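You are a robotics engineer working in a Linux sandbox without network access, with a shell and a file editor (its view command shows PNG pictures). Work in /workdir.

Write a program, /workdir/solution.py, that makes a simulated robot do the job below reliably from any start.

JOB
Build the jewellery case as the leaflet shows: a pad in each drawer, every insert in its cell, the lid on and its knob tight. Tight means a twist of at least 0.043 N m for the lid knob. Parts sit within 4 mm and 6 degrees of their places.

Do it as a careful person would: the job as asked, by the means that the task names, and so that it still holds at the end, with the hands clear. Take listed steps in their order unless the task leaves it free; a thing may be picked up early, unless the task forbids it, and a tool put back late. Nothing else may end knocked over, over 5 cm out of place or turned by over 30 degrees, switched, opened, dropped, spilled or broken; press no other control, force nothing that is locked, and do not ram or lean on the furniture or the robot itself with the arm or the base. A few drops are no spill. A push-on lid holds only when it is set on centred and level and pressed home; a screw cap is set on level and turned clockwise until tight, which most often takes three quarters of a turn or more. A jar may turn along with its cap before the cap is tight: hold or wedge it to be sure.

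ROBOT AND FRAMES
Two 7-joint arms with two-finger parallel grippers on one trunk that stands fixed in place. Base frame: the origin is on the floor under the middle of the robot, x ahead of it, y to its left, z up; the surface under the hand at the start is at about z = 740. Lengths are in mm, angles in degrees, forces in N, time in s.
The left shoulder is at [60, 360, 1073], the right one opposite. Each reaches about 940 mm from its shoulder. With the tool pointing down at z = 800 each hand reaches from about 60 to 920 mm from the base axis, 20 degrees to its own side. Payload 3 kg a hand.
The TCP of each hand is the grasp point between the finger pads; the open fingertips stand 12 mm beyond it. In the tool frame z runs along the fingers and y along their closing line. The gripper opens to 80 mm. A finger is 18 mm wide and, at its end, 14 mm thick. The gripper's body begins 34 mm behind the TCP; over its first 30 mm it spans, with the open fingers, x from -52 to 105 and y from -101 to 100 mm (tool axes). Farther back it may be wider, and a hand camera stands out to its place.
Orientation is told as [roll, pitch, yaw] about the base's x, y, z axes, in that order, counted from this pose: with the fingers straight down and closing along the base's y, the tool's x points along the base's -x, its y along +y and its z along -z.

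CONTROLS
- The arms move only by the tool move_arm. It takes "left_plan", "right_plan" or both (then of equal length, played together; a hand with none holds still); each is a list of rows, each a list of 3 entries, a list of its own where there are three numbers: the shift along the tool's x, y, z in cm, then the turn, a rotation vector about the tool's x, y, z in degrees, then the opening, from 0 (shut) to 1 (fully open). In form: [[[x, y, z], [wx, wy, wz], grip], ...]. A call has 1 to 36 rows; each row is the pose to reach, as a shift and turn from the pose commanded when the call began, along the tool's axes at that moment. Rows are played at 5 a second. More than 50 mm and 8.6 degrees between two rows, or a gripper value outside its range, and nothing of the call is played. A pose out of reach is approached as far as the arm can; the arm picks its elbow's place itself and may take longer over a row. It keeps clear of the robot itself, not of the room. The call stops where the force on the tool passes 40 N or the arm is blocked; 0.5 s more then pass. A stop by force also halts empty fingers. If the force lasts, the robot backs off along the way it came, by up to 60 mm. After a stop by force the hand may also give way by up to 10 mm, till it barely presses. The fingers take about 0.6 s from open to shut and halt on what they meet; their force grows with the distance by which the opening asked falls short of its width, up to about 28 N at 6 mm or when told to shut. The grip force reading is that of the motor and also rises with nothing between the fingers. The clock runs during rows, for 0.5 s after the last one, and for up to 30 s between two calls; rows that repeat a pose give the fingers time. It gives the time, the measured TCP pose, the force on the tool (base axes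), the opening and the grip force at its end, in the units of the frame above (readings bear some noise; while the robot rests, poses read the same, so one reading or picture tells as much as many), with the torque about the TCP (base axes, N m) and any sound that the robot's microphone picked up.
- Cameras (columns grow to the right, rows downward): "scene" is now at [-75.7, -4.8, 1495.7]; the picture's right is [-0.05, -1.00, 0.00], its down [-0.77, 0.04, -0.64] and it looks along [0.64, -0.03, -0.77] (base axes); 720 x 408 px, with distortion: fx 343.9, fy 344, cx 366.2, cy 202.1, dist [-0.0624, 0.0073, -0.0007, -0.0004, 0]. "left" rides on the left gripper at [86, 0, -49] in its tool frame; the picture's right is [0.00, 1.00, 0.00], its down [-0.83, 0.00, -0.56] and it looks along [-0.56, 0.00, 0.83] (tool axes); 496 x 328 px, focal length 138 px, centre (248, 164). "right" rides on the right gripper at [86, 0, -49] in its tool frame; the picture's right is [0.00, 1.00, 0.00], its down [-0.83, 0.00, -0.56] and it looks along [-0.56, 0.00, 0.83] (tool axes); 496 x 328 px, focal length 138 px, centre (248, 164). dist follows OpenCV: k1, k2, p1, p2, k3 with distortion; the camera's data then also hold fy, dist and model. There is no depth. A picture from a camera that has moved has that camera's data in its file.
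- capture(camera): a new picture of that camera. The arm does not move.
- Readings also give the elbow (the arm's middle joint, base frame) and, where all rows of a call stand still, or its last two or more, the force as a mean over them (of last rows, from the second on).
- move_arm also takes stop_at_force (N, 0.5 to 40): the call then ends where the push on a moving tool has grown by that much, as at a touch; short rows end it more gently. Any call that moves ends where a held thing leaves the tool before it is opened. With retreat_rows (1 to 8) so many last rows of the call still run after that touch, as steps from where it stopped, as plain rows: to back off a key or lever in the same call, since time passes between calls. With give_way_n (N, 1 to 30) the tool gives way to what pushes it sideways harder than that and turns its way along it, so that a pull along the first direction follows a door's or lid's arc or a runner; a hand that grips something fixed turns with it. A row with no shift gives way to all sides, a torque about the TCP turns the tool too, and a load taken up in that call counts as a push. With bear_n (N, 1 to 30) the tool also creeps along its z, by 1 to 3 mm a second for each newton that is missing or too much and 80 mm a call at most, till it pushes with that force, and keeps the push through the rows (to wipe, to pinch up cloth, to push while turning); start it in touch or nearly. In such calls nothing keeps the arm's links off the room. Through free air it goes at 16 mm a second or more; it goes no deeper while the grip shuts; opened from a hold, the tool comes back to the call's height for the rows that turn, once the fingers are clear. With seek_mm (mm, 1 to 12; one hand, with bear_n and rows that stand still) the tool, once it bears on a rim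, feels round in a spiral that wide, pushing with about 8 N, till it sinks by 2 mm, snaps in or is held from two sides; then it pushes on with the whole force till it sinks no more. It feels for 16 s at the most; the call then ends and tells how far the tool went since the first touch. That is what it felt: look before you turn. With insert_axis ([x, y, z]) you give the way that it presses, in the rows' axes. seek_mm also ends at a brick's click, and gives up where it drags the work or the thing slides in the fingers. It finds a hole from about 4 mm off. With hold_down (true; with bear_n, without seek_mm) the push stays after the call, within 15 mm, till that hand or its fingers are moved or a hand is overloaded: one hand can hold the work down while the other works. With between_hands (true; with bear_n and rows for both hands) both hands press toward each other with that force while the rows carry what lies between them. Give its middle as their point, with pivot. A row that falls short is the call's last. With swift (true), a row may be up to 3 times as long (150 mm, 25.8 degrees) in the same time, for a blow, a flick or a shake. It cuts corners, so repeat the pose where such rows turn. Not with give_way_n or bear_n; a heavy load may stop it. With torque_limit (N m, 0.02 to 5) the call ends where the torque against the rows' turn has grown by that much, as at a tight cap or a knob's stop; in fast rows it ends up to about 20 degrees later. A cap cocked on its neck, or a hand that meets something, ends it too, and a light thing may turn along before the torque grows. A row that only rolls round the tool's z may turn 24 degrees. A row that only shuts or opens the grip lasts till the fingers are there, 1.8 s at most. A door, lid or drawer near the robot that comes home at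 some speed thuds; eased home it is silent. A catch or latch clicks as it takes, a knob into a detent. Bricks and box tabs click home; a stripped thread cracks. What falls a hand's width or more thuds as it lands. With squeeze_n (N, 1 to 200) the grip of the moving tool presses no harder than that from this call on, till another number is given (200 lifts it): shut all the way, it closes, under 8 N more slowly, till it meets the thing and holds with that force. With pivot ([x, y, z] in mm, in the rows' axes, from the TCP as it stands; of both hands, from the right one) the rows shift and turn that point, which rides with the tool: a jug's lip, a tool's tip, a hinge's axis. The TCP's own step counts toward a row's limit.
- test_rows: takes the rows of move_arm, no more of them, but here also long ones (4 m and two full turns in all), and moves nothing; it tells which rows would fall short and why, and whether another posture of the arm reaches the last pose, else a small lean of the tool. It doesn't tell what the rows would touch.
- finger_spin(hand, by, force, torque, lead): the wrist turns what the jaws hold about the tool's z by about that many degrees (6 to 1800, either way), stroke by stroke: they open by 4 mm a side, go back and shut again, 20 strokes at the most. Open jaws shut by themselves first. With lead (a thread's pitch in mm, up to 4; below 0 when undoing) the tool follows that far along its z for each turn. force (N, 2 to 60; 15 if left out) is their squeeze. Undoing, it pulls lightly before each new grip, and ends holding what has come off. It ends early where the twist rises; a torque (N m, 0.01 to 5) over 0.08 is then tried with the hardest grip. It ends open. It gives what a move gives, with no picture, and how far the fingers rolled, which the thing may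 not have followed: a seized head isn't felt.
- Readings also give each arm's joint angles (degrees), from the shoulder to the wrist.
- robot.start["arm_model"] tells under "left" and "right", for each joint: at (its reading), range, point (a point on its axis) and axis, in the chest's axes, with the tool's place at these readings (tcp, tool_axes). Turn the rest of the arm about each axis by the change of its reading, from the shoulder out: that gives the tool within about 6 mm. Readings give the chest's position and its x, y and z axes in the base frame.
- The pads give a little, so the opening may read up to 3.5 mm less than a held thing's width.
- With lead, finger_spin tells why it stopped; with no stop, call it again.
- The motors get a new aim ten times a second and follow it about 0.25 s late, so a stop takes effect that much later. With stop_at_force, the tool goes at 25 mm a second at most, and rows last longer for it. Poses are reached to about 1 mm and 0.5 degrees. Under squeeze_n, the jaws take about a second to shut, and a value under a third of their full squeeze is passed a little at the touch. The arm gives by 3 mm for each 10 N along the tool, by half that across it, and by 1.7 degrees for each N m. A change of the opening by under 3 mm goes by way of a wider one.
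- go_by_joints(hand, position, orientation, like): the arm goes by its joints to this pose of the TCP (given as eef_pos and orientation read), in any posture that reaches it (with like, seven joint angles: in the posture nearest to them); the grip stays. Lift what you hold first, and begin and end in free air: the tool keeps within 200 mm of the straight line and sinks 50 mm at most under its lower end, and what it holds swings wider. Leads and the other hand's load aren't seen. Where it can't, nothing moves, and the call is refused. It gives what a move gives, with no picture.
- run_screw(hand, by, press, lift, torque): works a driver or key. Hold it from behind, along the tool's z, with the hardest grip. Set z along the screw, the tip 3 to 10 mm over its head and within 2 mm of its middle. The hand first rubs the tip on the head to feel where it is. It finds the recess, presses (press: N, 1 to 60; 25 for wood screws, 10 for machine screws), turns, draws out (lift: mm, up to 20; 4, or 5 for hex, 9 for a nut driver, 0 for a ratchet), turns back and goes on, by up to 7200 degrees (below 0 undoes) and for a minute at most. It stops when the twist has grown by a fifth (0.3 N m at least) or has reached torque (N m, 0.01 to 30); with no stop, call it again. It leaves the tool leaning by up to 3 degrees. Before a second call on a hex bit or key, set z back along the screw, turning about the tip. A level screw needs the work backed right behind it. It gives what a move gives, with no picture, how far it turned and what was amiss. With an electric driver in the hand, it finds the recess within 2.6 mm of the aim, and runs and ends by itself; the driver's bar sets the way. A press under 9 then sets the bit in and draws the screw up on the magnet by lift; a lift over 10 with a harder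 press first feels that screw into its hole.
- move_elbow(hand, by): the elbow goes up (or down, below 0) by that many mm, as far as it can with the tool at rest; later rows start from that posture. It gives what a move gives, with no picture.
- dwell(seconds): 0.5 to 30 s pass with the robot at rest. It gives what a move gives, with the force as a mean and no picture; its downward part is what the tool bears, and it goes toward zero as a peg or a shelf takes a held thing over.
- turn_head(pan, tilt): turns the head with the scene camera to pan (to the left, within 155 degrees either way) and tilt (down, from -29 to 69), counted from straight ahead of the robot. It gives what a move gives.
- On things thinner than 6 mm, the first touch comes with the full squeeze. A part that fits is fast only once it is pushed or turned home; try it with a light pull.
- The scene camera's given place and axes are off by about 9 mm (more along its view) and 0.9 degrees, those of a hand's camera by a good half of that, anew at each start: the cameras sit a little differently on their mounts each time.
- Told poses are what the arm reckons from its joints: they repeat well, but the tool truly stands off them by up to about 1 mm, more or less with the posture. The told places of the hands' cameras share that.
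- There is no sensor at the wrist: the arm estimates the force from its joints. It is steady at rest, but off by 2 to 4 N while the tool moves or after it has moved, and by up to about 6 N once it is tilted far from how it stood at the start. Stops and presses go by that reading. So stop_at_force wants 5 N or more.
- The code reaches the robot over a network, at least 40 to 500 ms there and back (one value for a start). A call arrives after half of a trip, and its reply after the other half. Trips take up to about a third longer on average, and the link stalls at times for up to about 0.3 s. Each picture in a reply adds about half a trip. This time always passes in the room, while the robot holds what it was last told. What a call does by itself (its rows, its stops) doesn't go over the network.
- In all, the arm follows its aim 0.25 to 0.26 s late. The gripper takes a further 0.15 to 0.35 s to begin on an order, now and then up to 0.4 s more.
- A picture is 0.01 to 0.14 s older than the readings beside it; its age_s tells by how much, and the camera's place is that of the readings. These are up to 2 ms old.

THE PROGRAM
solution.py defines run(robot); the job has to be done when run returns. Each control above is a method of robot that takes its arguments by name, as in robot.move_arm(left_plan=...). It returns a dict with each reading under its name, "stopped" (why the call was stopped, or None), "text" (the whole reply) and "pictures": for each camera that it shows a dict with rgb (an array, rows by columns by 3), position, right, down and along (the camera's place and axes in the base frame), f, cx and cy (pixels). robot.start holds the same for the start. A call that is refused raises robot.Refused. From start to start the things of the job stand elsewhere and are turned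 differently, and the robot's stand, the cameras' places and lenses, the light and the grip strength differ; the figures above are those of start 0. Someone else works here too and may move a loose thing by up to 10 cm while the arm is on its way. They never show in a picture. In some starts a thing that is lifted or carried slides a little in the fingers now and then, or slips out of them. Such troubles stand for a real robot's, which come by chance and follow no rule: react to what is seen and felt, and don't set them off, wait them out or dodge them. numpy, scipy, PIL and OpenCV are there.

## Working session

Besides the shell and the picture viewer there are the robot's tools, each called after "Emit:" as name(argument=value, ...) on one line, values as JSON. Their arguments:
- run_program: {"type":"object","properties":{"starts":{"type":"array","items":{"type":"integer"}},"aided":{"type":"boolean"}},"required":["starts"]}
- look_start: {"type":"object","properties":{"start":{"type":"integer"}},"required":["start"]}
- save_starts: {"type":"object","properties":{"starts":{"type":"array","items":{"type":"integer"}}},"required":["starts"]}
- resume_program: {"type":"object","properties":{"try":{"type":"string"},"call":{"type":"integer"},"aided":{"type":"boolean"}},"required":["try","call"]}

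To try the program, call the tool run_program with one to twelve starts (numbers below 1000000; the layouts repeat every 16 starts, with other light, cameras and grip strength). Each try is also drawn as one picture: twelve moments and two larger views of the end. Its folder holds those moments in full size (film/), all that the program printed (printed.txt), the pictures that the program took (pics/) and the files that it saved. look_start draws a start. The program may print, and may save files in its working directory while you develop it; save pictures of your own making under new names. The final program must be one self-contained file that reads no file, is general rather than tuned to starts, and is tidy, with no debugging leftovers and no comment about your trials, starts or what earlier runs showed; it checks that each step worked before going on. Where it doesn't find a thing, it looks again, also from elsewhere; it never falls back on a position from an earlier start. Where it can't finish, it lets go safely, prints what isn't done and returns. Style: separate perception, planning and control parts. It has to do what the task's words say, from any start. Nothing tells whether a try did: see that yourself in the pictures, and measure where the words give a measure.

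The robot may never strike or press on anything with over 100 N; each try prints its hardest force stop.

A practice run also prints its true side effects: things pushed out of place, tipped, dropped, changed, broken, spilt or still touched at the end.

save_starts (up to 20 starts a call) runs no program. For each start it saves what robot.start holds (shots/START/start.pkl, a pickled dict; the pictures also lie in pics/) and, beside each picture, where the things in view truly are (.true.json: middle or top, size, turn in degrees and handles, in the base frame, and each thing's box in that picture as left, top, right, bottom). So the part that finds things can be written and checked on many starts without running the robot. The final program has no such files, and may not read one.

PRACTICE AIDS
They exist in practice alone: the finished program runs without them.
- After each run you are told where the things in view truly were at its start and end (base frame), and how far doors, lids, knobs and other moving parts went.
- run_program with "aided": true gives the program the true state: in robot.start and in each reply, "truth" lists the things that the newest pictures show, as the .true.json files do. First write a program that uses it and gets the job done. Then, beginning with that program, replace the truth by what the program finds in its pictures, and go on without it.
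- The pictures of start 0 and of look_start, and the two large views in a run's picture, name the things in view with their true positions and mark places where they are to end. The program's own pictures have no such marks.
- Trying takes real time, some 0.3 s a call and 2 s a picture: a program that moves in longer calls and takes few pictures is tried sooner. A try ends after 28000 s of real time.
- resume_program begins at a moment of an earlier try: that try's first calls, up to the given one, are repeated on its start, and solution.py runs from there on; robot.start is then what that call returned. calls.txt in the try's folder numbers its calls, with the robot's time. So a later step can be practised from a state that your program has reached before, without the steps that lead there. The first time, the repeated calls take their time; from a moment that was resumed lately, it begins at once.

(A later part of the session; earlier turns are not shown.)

```bash
cd /workdir && wc -l src/*.py dev/*.py && cat mk.sh sm.sh lg.sh && cat src/70_job.py
```

```text
   142 src/10_geometry.py
   135 src/20_models.py
   269 src/30_vision.py
   259 src/35_find.py
   198 src/36_fallen.py
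   120 src/38_bench.py
    57 src/40_reach.py
   572 src/42_plan.py
   146 src/50_arm.py
   259 src/60_build.py
   335 src/70_job.py
    56 dev/base.py
    35 dev/data.py
    90 dev/debug.py
    21 dev/e1.py
    40 dev/e2.py
    18 dev/e3.py
    20 dev/e4.py
    18 dev/e5.py
     6 dev/e6.py
    23 dev/e7.py
    21 dev/force.py
    61 dev/lib.py
    47 dev/m0.py
    76 dev/meas.py
    22 dev/vis.py
    26 dev/x1.py
    13 dev/x2.py
  3085 total
#!/bin/bash
cd /workdir; cat src/*.py dev/debug.py $@ > solution.py; python -c "
import py_compile;py_compile.compile('solution.py',doraise=True)"; date
#!/bin/bash
# sm.sh batch : recoveries in short
for r in /workdir/runs/$1_start*; do echo "== ${r##*/} $(grep -c '] grip ' $r/log.txt) grips"; python - $r/log.txt <<'P'
import sys,re
forced=False; out=[]
for l in open(sys.argv[1]):
    m=re.match(r'\[(\d+) \d+\] (.*)',l)
    if not m: continue
    n,t=m.groups(); t=re.sub(r'\s+',' ',t).replace('[ ','[').replace(' ]',']')
    if t.startswith('FORCED'): forced=True
    elif t.startswith('DROPPED'): out.append('\n %s %s%s:'%(n,'' if forced else 'REAL ',t[8:t.index(' [')])); forced=False
    elif t.startswith('FOUND'):
        v=[float(x) for x in re.findall(r'-?\d+\.?\d*',t)]
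        out.append(' [%s z%d t%d%s]'%(n,v[2]-740,v[3],' ?' if len(v)<8 else '' if max(abs(v[i]-v[i+4]) for i in range(3))<2.6 and abs(v[3]-v[7])<8 else ' true d%d z%d t%d'%(((v[0]-v[4])**2+(v[1]-v[5])**2)**.5,v[6]-740,v[7])))
    elif t.startswith('turn over'): out.append(' turn')
    elif t.startswith(('pick failed','STUCK','travel failed','STOPPED','EXC','refused')) or t.startswith('SETBACK') and 'slipped' not in t:
        s=' <%s %s>'%(n,t[:40])
        out.append(s)
    elif t.startswith('excess') and float(t.split()[-1])>2.6: out.append('\n %s %s'%(n,t))
s=''.join(out); print('\n'.join(x[:420] for x in s.split('\n') if x))
P
done
#!/bin/bash
# lg.sh run [from-call] [to-call] [exclude-regex]
awk -v a=${2:-0} -v b=${3:-9999} '{c=substr($1,2)+0; if(substr($1,1,1)=="[" && c>=a && c<=b) print}' /workdir/runs/$1/log.txt | grep -v "CHECKPOINT\|${4:-arrive}" | sed 's/  */ /g; s/\[ /[/g; s/ \]/]/g; s/-0\. /0 /g; s/ 0\. / 0 /g;s/ 0\. / 0 /g; s/^\[\([0-9]*\) [0-9]*\]/\1/' | cut -c1-${W:-150}


TIGHT = 0.07      # N m; the job asks for 0.043


class Builder(Handler):
    """Does the steps of the leaflet."""

    def __init__(self, robot):
        super().__init__(robot)
        self.case, self.places, self.site, self.sited = None, [], None, False
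        self.refusal = robot.Refused
        self.pressed = set()      # fallen parts that have been pressed on where they lay

    # ------------------------------------------------------------------------------------ fitting

    def inspect(self, plan, place):
        """Looks at the place from above. False if it is no longer where the plan has it."""
        arm, host, before = plan.arm, place.host, place.host.pose
        tool = host.pose @ place.way(plan.grasp, plan.goal)[0] @ plan.grasp.pose
        view = self.look_down(arm, tool, host.position[2] + place.rim, 60, (120, 90, 60, 30) if place.shape is DRAWER else BACKS.get(host.shape))
        if host.host is not None:
            self.bench.measure(host, view, (10, 10, 0.3, 0, 0, 10))
        elif not self.locate(arm, host, view):
            return False
        return close(before, host.pose, 10, 8)

    def line_up(self, plan, place):
        """Holds the part just over its place, corrected by a look at both from close by. False if the place has moved."""
        arm, thing, host = plan.arm, plan.thing, place.host

        def entry():
            return host.pose @ place.way(plan.grasp, plan.goal)[0] @ inverse(thing.seat)

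        self.travel(arm, raised(entry(), 5), rest=3)
        view = arm.look()
        if place.shape is not PILLOW:
            self.bench.measure_held(thing, view)
        if not self.bench.measure(host, view, (1, 1, 0.03, 0, 0, 0.5), (4, 2.5, 1.5)):
            if not self.inspect(plan, place):
                return False
            self.travel(arm, raised(entry(), 5))
        return arm.arrive(entry(), 10 * UP, apply(thing.seat, thing.shape.vertices))

    def lower_in(self, plan, place):
        """Lowers the part into its place, feeling round if it meets the rim. True if it got in."""
        arm, thing, host = plan.arm, plan.thing, place.host
        _, inside, release = (host.pose @ pose for pose in place.way(plan.grasp, plan.goal))
        allowed = 8 if place.shape in DIVIDERS else 2

        def short():
            return thing.position[2] - inside[2, 3]

        arm.feel(-(short() + (0 if place.shape in DROPPED_IN else 3)) * UP, 7, 2.5)
        if short() > allowed and place.shape is not ROLL:
            arm.press(8, seek_mm=2.5)
        note("short", short())
        if short() > allowed:
            return False
        start, move = arm.pose, (release - inside)[:3, 3]
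        for _ in range(2 * bool(place.off_wall)):
            rest = move * (1 - (arm.pose - start)[:3, 3] @ move / (move @ move))
            arm.go(make_pose(rest) @ arm.aim, rest=2)
            note("sideways", move, (arm.pose - start)[:3, 3])
        return True

    def press_down(self, arm, place, thing, clear):
        """Presses on a part with the shut fingertips, from that height. True if it is as low as it belongs."""
        top = thing.position + place.host.pose[:3, :3] @ (0, 1.5 * place.off_wall, thing.shape.height - 2 * (thing.shape is PILLOW))
        touch = self.planner.pressing_pose(arm, thing, top)
        arm.go(raised(arm.aim, clear + TIP - arm.aim[2, 3]))
        if touch is None:
            return True
        arm.go(raised(touch, clear - top[2]), grip=0, rest=4)
        for force in (7, 12):
            arm.feel((touch[2, 3] - 3 - arm.pose[2, 3]) * UP, force, 3)
            excess = arm.pose[2, 3] - touch[2, 3]
            if excess < 1.6:
                break
        note("excess", thing, excess)
        arm.go(raised(arm.aim, clear + TIP - arm.aim[2, 3]))
        if excess > 2.6:
            thing.ride(None)
            self.bench.lost = thing
        return excess <= 2.6

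    def fit_insert(self, plan, place):
        arm, thing = plan.arm, plan.thing
        if not (self.line_up(plan, place) and self.lower_in(plan, place)):
            return False
        if place.shape is LID:
            arm.press(15)
        top = thing.position[2] + thing.shape.height
        arm.let_go(place.host, plan.goal)
        if place.shape in DIVIDERS:
            arm.go(raised(arm.aim, 30))
            return True
        return self.press_down(arm, place, thing, top + 6)

    def fit_knob(self, plan, place):
        arm, knob = plan.arm, plan.thing
        if not (self.line_up(plan, place) and self.lower_in(plan, place)):
            return False
        centre, top = arm.pose[:3, 3], knob.position[2] + KNOB.height
        knob.host, knob.seat, arm.load = place.host, shift(z=KNOB_HOME), None
        for _ in range(8):
            tight = arm.spin(360, TIGHT)
            arm.go(make_pose(centre, arm.aim[:3, :3]), rest=2)
            tight = tight and arm.spin(90, TIGHT)
            if tight:
                break
        else:
            self.bench.lost = knob
        return self.press_down(arm, place, knob, top + 6) and tight

    def start_drawer(self, plan, place):
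        """Slides the drawer into its bay as far as the hand can go."""
        arm, drawer, case = plan.arm, plan.thing, place.host
        way = [case.pose @ pose @ inverse(drawer.seat) for pose in place.way(plan.grasp, plan.goal)]
        arm.go(raised(arm.aim, BAY_FLOOR + 1.4))
        arm.arrive(way[0], -8 * case.pose[:3, 1], apply(drawer.seat, DRAWER.vertices))
        rows = [between(a, b, k / count) for a, b, count in zip(way, way[1:], (4, 2, 5, 5)) for k in range(1, count + 1)]
        arm.play([arm.aim @ inverse(way[0]) @ row for row in rows], stop_at_force=10)
        self.leave_drawer(arm, place)

    def leave_drawer(self, arm, place):
        note("drawer in", (inverse(place.host.pose) @ arm.load.pose)[:3, 3], arm.force, arm.reply["stopped"])
        place.begun = arm.load
        arm.let_go(place.host, place.drawn(place.stands_out(arm.load.pose)))
        arm.go(raised(arm.aim, 22))

    def drawer_out(self, arm, place):
        """Looks by how much a drawer stands out of the bay; infinite if there is none in it."""
        case = place.host
        front = case.pose @ tool_pose((place.seat[0, 3], -CASE_SIZE[1] / 2, 0), 90)
        view = self.look_down(arm, front, TABLE_Z + CASE_SIZE[2], 60, (30, 0))
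        if not self.locate(arm, case, view):
            raise Setback("the case has moved")
        return drawer_overhang(view, lambda out: case.pose @ place.drawn(out))

    def slide_drawer(self, arm, drawer, place):
        """Takes a drawer by its front, levels it and slides it on till the hand comes to the case."""
        goal = DRAWER_FRONT_GRASP.on(drawer)
        self.travel(arm, raised(goal, 18), DRAWER_FRONT_GRASP.opening, rest=1)
        if arm.feel(goal[:3, 3] - arm.pose[:3, 3], 8, 5) > 2.5 or not arm.take(drawer, DRAWER_FRONT_GRASP):
            arm.go(raised(arm.aim, 22))
            return
        outs = np.linspace(place.stands_out(drawer.pose), 31, 12)
        rows = [place.host.pose @ shift(0, -out, 1) @ place.seat @ inverse(drawer.seat) for out in outs]
        arm.play(rows[:1] + rows, stop_at_force=10)
        self.leave_drawer(arm, place)

    def push_drawer(self, arm, drawer, distance):
        """Pushes on the drawer's front, over its knob, with the shut fingertips."""
        touch = drawer.pose @ tool_pose((0, -DRAWER_SIZE[1] / 2 - 10.6, 22.5 + TIP), 90, -8)
        inward = drawer.pose[:3, 1]
        self.travel(arm, raised(make_pose(-10 * inward) @ touch, 15), 0, rest=2)
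        arm.feel(-15 * UP, 7, 5)
        short = arm.feel((10 + distance + 2) * inward, 10, 5)
        drawer.pose = make_pose((distance + 2 - short) * inward) @ drawer.pose
        arm.go(make_pose(-12 * inward) @ arm.aim)

    def shut_drawer(self, place):
        """Brings a drawer home that has been started into its bay."""
        drawer = place.begun
        arm = min(self.arms, key=lambda arm: arm.reach.cost(DRAWER_FRONT_GRASP.on(drawer)) + 2 * arm.parked)
        for tolerance in (1.6, 1.6, 1.6, 2.1, 2.6, 3.1):
            out = self.drawer_out(arm, place)
            note("out", out)
            if out < tolerance:
                drawer.seat, place.part, place.begun = place.seat, drawer, None
                return
            if out > DRAWER_SIZE[1] - 12:
                drawer.ride(None)
                self.bench.lost, place.begun = drawer, None
                return
            drawer.seat = place.drawn(out)
            if out > 45:
                self.slide_drawer(arm, drawer, place)
            else:
                self.push_drawer(arm, drawer, out)
        raise Stuck("a drawer jams in its bay")

    # ------------------------------------------------------------------------------------- the job

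    def open_places(self):
        return [place for place in self.places if place.part is None]

    def needs_lane(self):
        return any(place.shape is DRAWER for place in self.open_places())

    def reserved(self):
        """The room that must stay free round the case."""
        site = self.case.pose if self.site is None else self.site
        return [Thing(CASE_ROOM, site)] + [Thing(LANE, site)] * self.needs_lane()

    def make_way(self, thing):
        """Moves a thing to where it can be taken to its place later."""
        case, place = self.case, next(place for place in self.open_places() if place.shape is thing.shape)

        def onward():
            start, case.pose = case.pose, case.pose if self.site is None else self.site
            plan = self.planner.direct(thing, place)
            case.pose = start
            return plan

        self.move_aside(thing, self.reserved(), onward)

    def set_up_case(self):
        """One step toward having the case at a site where it can be filled."""
        case, planner = self.case, self.planner
        if self.site is None:
            self.site = planner.site(case, self.open_places(), self.needs_lane())
        if self.site is None:
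            raise Stuck("there is no room for the case")
        for thing in planner.in_the_way(case, self.site):
            return self.make_way(thing)
        site, self.site = self.site, None
        self.sited = close(site, case.pose, 5, 4)
        if not self.sited:
            plan = planner.put_down(planner.picks(case, MOVING_GRASPS[CASE]), site, Space(self.bench, [case]))
            self.sited = plan is not None and self.carry_out(plan)

    def fill(self, place):
        """One step toward having a part in the place."""
        if place.host is self.case and not self.planner.stands_well(self.case, place):
            self.sited = False
            return
        spare = [thing for thing in self.bench.all(place.shape) if thing.host is None or thing.host.shape is RACK]
        spare = [thing for thing in spare if place.is_ready_for(thing)] or spare
        in_lane = self.planner.in_lane(self.case, self.case.pose) if place.shape is DRAWER else []
        spare = [thing for thing in spare if thing in in_lane] or spare
        plan = cheapest(filter(None, (self.planner.direct(thing, place) for thing in spare)))
        note("fill", place.name, plan and (plan.cost, plan.arm.name, plan.thing.position))
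        blockers = [thing for thing in in_lane if plan is None or thing is not plan.thing]
        if blockers or plan is None:
            self.make_way(min(blockers or spare, key=place.is_ready_for))
        elif not place.is_ready_for(plan.thing):
            self.carry_out(plan)
        elif self.inspect(plan, place) and self.pick(plan):
            if {DRAWER: self.start_drawer, KNOB: self.fit_knob}.get(place.shape, self.fit_insert)(plan, place):
                place.part = plan.thing

    def recover(self):
        """Finds the lost thing. Unless it stands on the table or lies where it belongs, takes one step toward that."""
        bench, thing = self.bench, self.bench.lost
        self.find_lost()
        places = [place for place in self.open_places() if place.shape is thing.shape]
        seats = [(place, place.seat_of(thing)) for place in places if place.seat_of(thing) is not None]
        racked = [(rack, seat) for rack in bench.all(RACK) for shape, seat in RACK_SEATS
                  if shape is thing.shape and tilt_of(thing.pose) < 12 and mismatch(shape, rack.pose @ seat, thing.pose) < 8]
        bench.lost = None
        if seats and thing not in self.pressed:
            place, thing.seat = seats[0]
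            thing.host = place.host
            self.settle(place, thing)
        elif racked:
            thing.ride(racked[0][0])
        elif not stands_on_table(thing):
            bench.lost = thing
            passing = self.planner.hand_over(thing, places[0]) if lies_flat(thing) else None
            if passing is None:
                self.pressed.discard(thing)
                self.turn_over(thing, self.reserved())
            elif self.hand_over(*passing):
                bench.lost = None
                if self.fit_insert(passing[1], places[0]):
                    places[0].part = thing

    def settle(self, place, thing):
        """Goes on with a part that has fallen into its place."""
        if thing.shape is DRAWER:
            place.begun = thing
            return
        self.pressed.add(thing)
        arm = min(self.arms, key=lambda arm: arm.reach.cost(tool_pose(thing.centre, tool_yaw(arm.aim))) + 2 * arm.parked)
        clear = place.host.position[2] + place.rim + thing.shape.height + 6
        self.travel(arm, tool_pose((*thing.centre[:2], clear + TIP), tool_yaw(arm.aim)), 0)
        if self.press_down(arm, place, thing, clear):
            place.part = thing

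    def step(self, place):
        for arm in self.arms:
            if arm.load is not None:
                return self.set_down(arm, self.reserved())
        if self.bench.lost is not None:
            return self.recover()
        if place.begun is not None:
            return self.shut_drawer(place)
        return self.fill(place) if self.sited else self.set_up_case()

    def build(self):
        if self.case is None:
            self.survey()
            self.case = self.bench.all(CASE)[0]
            self.places = leaflet_places(self.case, self.bench.all(DRAWER), self.bench.all(LID)[0])
            checkpoint(self)
        while self.open_places():
            place = self.open_places()[0]
            for _ in range(30):
                try:
                    self.step(place)
                except (Setback, self.refusal) as why:
                    note("SETBACK", why)
                checkpoint(self)
                if place.part is not None:
                    break
            else:
                raise Stuck(f"{place.name} doesn't go in")

    def withdraw(self):
        """Lays down whatever is still held, and takes the hands clear."""
        for arm in self.arms:
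            with contextlib.suppress(Setback, Stuck, self.refusal):
                if arm.load is not None:
                    self.set_down(arm, [])
            with contextlib.suppress(Setback, self.refusal):
                if arm.load is not None:
                    arm.feel((TABLE_Z - arm.aim[2, 3]) * UP, 7, 5)
                    arm.let_go(None, arm.load.pose)
        for arm in self.arms:
            with contextlib.suppress(Setback, self.refusal):
                self.park(arm)


def run(robot):
    builder = Builder(robot)
    try:
        builder.build()
        print("The jewellery case is built.")
    except (Setback, Stuck, robot.Refused) as why:
        undone = [place.name for place in builder.open_places()] or ["everything"]
        print(f"Stopped, because {why}. Not done: {', '.join(undone)}.")
    finally:
        builder.withdraw()
```

```bash
cd /workdir && cat src/60_build.py
```

```text
SURVEY = [(600, 200, 960, 70, -10), (620, 130, 1020, 0, 15), (620, 400, 1020, 0, 15), (600, 250, 960, -90, 0), (600, 230, 960, -180, 10)]
BACKS = {PILLOW: (80, 50, 25, 0), DRAWER: (30, 0)}


class Handler:
    """Moves the arms over the table, looks for things and shifts them."""

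    def __init__(self, robot):
        self.bench = Bench()
        self.arms = [Arm(robot, name, self.bench) for name in ("left", "right")]
        self.planner = Planner(self.bench, self.arms)

    # ------------------------------------------------------------------------------------- moving

    def move(self, arm, goal, grip=None, rest=0):
        """Takes the tool to the goal over everything on the table."""
        for _ in range(2):
            if arm.load is not None:
                reached = arm.play(self.planner.carriage(arm, goal) + [goal] * rest)
            else:
                reached = arm.go(*(self.planner.flight(arm, goal) if self.bench.ground else [goal]), grip=grip, rest=rest)
            if reached:
                return
            note("travel failed", gap(goal, arm.pose), arm.joints, _told(arm.reply))
            if "out of reach" in arm.reply["text"]:
                arm.go(raised(arm.aim, max(0.0, TABLE_Z + 220 - arm.aim[2, 3])))
                arm.unwind()
        raise Setback(f"the {arm.name} arm didn't get there")

    def park(self, arm):
        """Takes an arm out of the other one's way, and its elbow up."""
        if not arm.parked:
            spot = shift(600, arm.reach.side * 620, 990)
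            yaw = np.clip(arm.reach.wrist_turn(arm.aim), -110, 110) + arm.reach.wrist_middle + arm.reach.bearing(spot)
            self.move(arm, tool_pose(spot[:3, 3], yaw))
            arm.parked = True
            if arm.wound_up:
                note("wound", arm.joints)
                arm.unwind()

    def travel(self, arm, goal, grip=None, rest=0):
        for other in self.arms:
            if other is not arm:
                self.park(other)
        arm.parked = False
        self.move(arm, goal, grip, rest)

    # ------------------------------------------------------------------------------------ looking

    def survey(self):
        """Finds all the parts, and which way the case faces."""
        views = []
        for arm in self.arms:
            self.park(arm)
        for arm in self.arms:
            for x, y, z, yaw, pitch in SURVEY:
                self.travel(arm, tool_pose((x, arm.reach.side * y, z), arm.reach.side * yaw, pitch), FULL_OPENING, rest=3)
                views.append(arm.look())
        missing = self.bench.take_stock(views)
        if missing:
            raise Stuck("not found: " + ", ".join(shape.name for shape in missing))
        case = self.bench.all(CASE)[0]
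        for side in (1, -1):
            if not face_case(case, views):
                views += self.side_view(case, side)
        face_case(case, views)

    def side_view(self, case, side):
        """A slanting view of one of the case's long sides, if an arm can get one."""
        space, points = Space(self.bench), hand_points(FULL_OPENING)
        for distance, yaw, arm in itertools.product((90, 50), (0, 45, -45), self.arms):
            tool = case.pose @ tool_pose((0, side * (55 + distance), 130), yaw - side * 90)
            if arm.reach.cost(tool) < np.inf and space.clearance(apply(tool, points)) > 15:
                self.travel(arm, tool, rest=3)
                return [arm.look()]
        return []

    def look_down(self, arm, tool, top, grip=None, backs=None):
        if arm.wound_up and arm.load is None:
            self.park(arm)
        self.travel(arm, self.planner.lookout(arm, tool, top, backs or (50, 25, 0)), grip, rest=3)
        return arm.look()

    def locate(self, arm, thing, view):
        """Measures a thing on the table anew. If it isn't there, it searches round about and returns False."""
        if self.bench.measure_standing(thing, view):
            self.bench.keep_track(view, thing)
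            return True
        views, vantages = [view], self.planner.vantages(arm, thing.position, 250, TABLE_Z + 130)
        while not self.bench.search(thing, views):
            if not vantages:
                self.bench.lost = thing
                raise Setback(f"the {thing.shape.name} no longer stands where it did")
            self.travel(arm, vantages.pop(0), rest=3)
            views.append(arm.look())
        return False

    def look_round(self, spot, height, top):
        """Views of a spot from several sides, by the arm that can get most of them."""
        arm, poses = max(((arm, self.planner.vantages(arm, spot, height, top)) for arm in self.arms),
                         key=lambda pair: len(pair[1]) - pair[0].parked / 2)
        views = []
        for pose in poses:
            self.travel(arm, pose, 60, rest=3)
            views.append(arm.look())
        return views

    def find_lost(self):
        """Finds the lost thing, however it lies: first from high up, in wider and wider circles, then from close by."""
        bench, thing = self.bench, self.bench.lost
        thing.ride(None)
        last = np.r_[thing.centre[:2], TABLE_Z]
        for arm in self.arms:
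            if not arm.parked:
                arm.go(raised(arm.aim, np.clip(TABLE_Z + 170 - arm.aim[2, 3], 0, 60)))
        for spot in [last] + [last + apply(turn(z=angle), (reach, 0, 0)) for reach in (200, 420) for angle in range(0, 360, 60)]:
            views = self.look_round(spot, 250, TABLE_Z + 130) if bench.ground.room_at(spot) > 0 or spot is last else []
            if views and bench.search_fallen(thing, views, spot, 160):
                top = apply(thing.pose, thing.shape.vertices)[:, 2].max()
                views = self.look_round(thing.centre, 90 + thing.shape.radius, top) + views
                if bench.search_fallen(thing, views[:5], thing.centre, 30):
                    return
        raise Stuck(f"the {thing.shape.name} is nowhere to be seen")

    # ----------------------------------------------------------------------------------- handling

    def pick(self, plan):
        """Picks the thing up. False if it turns out to stand otherwise than planned for."""
        arm, thing, grasp = plan.arm, plan.thing, plan.grasp
        expected, top = thing.pose, thing.position[2] + thing.shape.height
        view = self.look_down(arm, grasp.on(thing), top, max(grasp.opening, 40), BACKS.get(thing.shape))
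        if thing.host is not None:
            self.bench.measure(thing.host, view, ON_TABLE)
            self.bench.measure(thing, view, (2, 1, 0, 0.5, 0, 1))
        elif not self.locate(arm, thing, view):
            return False
        if not close(expected, thing.pose, 6, 8) or thing.shape is PILLOW and self.bench.lengthwise[thing] < 1.2:
            return False
        goal = grasp.on(thing)
        above = raised(goal, thing.shape.height - grasp.tips + 6)
        self.travel(arm, above, grasp.opening, rest=1)
        if arm.feel(goal[:3, 3] - arm.pose[:3, 3], 8, 5) < 2.5 and arm.take(thing, grasp):
            return True
        note("pick failed")
        arm.go(above)
        return False

    def stand(self, plan, rest=None):
        """Stands the held thing on the table, or sets it on the edge from which it tips to rest."""
        arm, thing = plan.arm, plan.thing
        self.travel(arm, raised(plan.goal @ inverse(thing.seat), 12))
        if arm.feel(-12.3 * UP) > 9:
            self.bench.keep_track(self.look_down(arm, arm.aim, TABLE_Z + 40), thing)
            raise Setback(f"something is in the {thing.shape.name}'s way")
        clear = self.overhang(arm.aim, thing)
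        arm.let_go(None, plan.goal if rest is None else rest, 9)
        arm.go(make_pose((clear + 12) * way_up(arm.aim)) @ arm.aim)

    @staticmethod
    def overhang(tool, thing):
        """How far the tool has to come up for its fingertips to clear a thing."""
        tips = apply(tool, [(x, 0, TIP) for x in (-9, 9)]) @ way_up(tool)
        return (apply(thing.pose, thing.shape.vertices) @ way_up(tool)).max() - tips.min()

    def carry_out(self, plan):
        """Moves a thing from one spot on the table to another. True if it is there."""
        picked = self.pick(plan)
        if picked:
            self.stand(plan)
        return picked

    def set_down(self, arm, reserved):
        """Lays the held thing on a free spot near by."""
        thing = arm.load
        way = self.planner.set_down(Plan(0, arm, thing, arm.grasp, None), self.planner.free_spots(thing, reserved))
        if way is None:
            raise Stuck(f"there is no room to set the {thing.shape.name} down")
        self.stand(*way)
        if not stands_on_table(thing):
            self.bench.lost = thing

    def pick_fallen(self, plan):
        """Picks up a thing that doesn't stand on the table. False if the fingers don't find it."""
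        arm, thing, grasp = plan.arm, plan.thing, plan.grasp
        goal = grasp.on(thing)
        up, clear, to_table = way_up(goal), self.overhang(goal, thing) + 8, 4 * lies_flat(thing)
        above = make_pose(clear * up) @ goal
        self.travel(arm, make_pose(8 * up) @ above, grasp.opening)
        arm.arrive(above, 8 * up, PAD_POINTS, 2)
        short = arm.feel(((goal - arm.pose)[:3, 3] @ up - to_table) * up, 7, 3) - to_table
        if short < 3 and arm.take(thing, grasp):
            arm.go(make_pose(12 * up) @ arm.aim, step=6)
            return True
        note("pick failed", short)
        arm.go(above)
        return False

    def turn_over(self, thing, reserved):
        """Lays a fallen thing on a free spot, upright or a quarter turn nearer to it."""
        way = self.planner.turn_over(thing, reserved)
        if way is None:
            raise Stuck(f"the fallen {thing.shape.name} can't be taken hold of")
        plan, rest = way
        note("turn over", thing, plan.arm.name, plan.grasp.spot, "lean", 180 - tilt_of(plan.grasp.on(thing)), 180 - tilt_of(plan.goal @ plan.grasp.pose), "tilt", tilt_of(thing.pose), tilt_of(plan.goal), tilt_of(rest), rest[:2, 3])
        if self.pick_fallen(plan):
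            self.stand(*way)

    def hand_over(self, give, take):
        """Passes a flat divider from the hand that pinches it to the one that holds it upright. False if it isn't passed."""
        giver, taker, divider = give.arm, take.arm, give.thing

        def drawn_back(arm, tool):
            return shift(y=130 * arm.reach.side) @ tool @ shift(z=-50)

        if not self.pick_fallen(give):
            return False
        self.travel(giver, give.goal @ inverse(divider.seat), rest=3)
        taker.parked = False
        self.move(taker, drawn_back(taker, take.grasp.on(divider)), 24)
        taker.go(take.grasp.on(divider) @ shift(z=-30), step=20, rest=3)
        giver.play([giver.aim])
        self.bench.measure(divider, taker.look(), (4, 1.5, 0.5, 0.5, 0.5, 4), about=make_pose(give.grasp.pose[:3, 3]))
        goal = take.grasp.on(divider)
        taker.arrive(goal @ shift(z=-22), -8 * goal[:3, 2], PAD_POINTS, 3)
        passed = taker.feel((goal - taker.pose)[:3, 3], 8, 5) < 3 and taker.take(divider, take.grasp)
        if passed:
            giver.load = None
            giver.set_grip(give.grasp.opening)
        leaver = giver if passed else taker
        leaver.go(leaver.aim @ shift(z=-25), drawn_back(leaver, leaver.aim), step=20)
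        return passed

    def shove(self, plan):
        """Pushes a thing over the table with the shut fingertips."""
        arm, thing = plan.arm, plan.thing
        start, drop = thing.pose, thing.shape.height + 4
        self.locate(arm, thing, self.look_down(arm, plan.grasp.on(thing), TABLE_Z + thing.shape.height, 60))
        if not close(start, thing.pose, 6, 8):
            return
        self.travel(arm, raised(plan.grasp.on(thing), drop), 0, rest=2)
        if arm.feel(-drop * UP, 8, 5) < 2.5:
            move = plan.goal[:3, 3] - start[:3, 3]
            made = 1 - (arm.feel(move, 10, 5) + 5) / np.linalg.norm(move)
            thing.pose = make_pose(max(made, 0) * move) @ thing.pose
            arm.go(make_pose(-4 * move / np.linalg.norm(move)) @ arm.aim)
        arm.go(raised(arm.aim, drop))

    def move_aside(self, thing, reserved, onward):
        """One step toward having a thing at a free spot from which onward() gives a plan for it."""
        plan = self.planner.move_aside(thing, reserved, onward)
        note("aside", thing, plan and (plan.cost, plan.arm.name, plan.goal[:2, 3]))
        if plan is not None:
            return self.carry_out(plan)
        plan = self.planner.shove(thing)
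        if plan is None:
            raise Stuck(f"the {thing.shape.name} can't be moved")
        return self.shove(plan)
```

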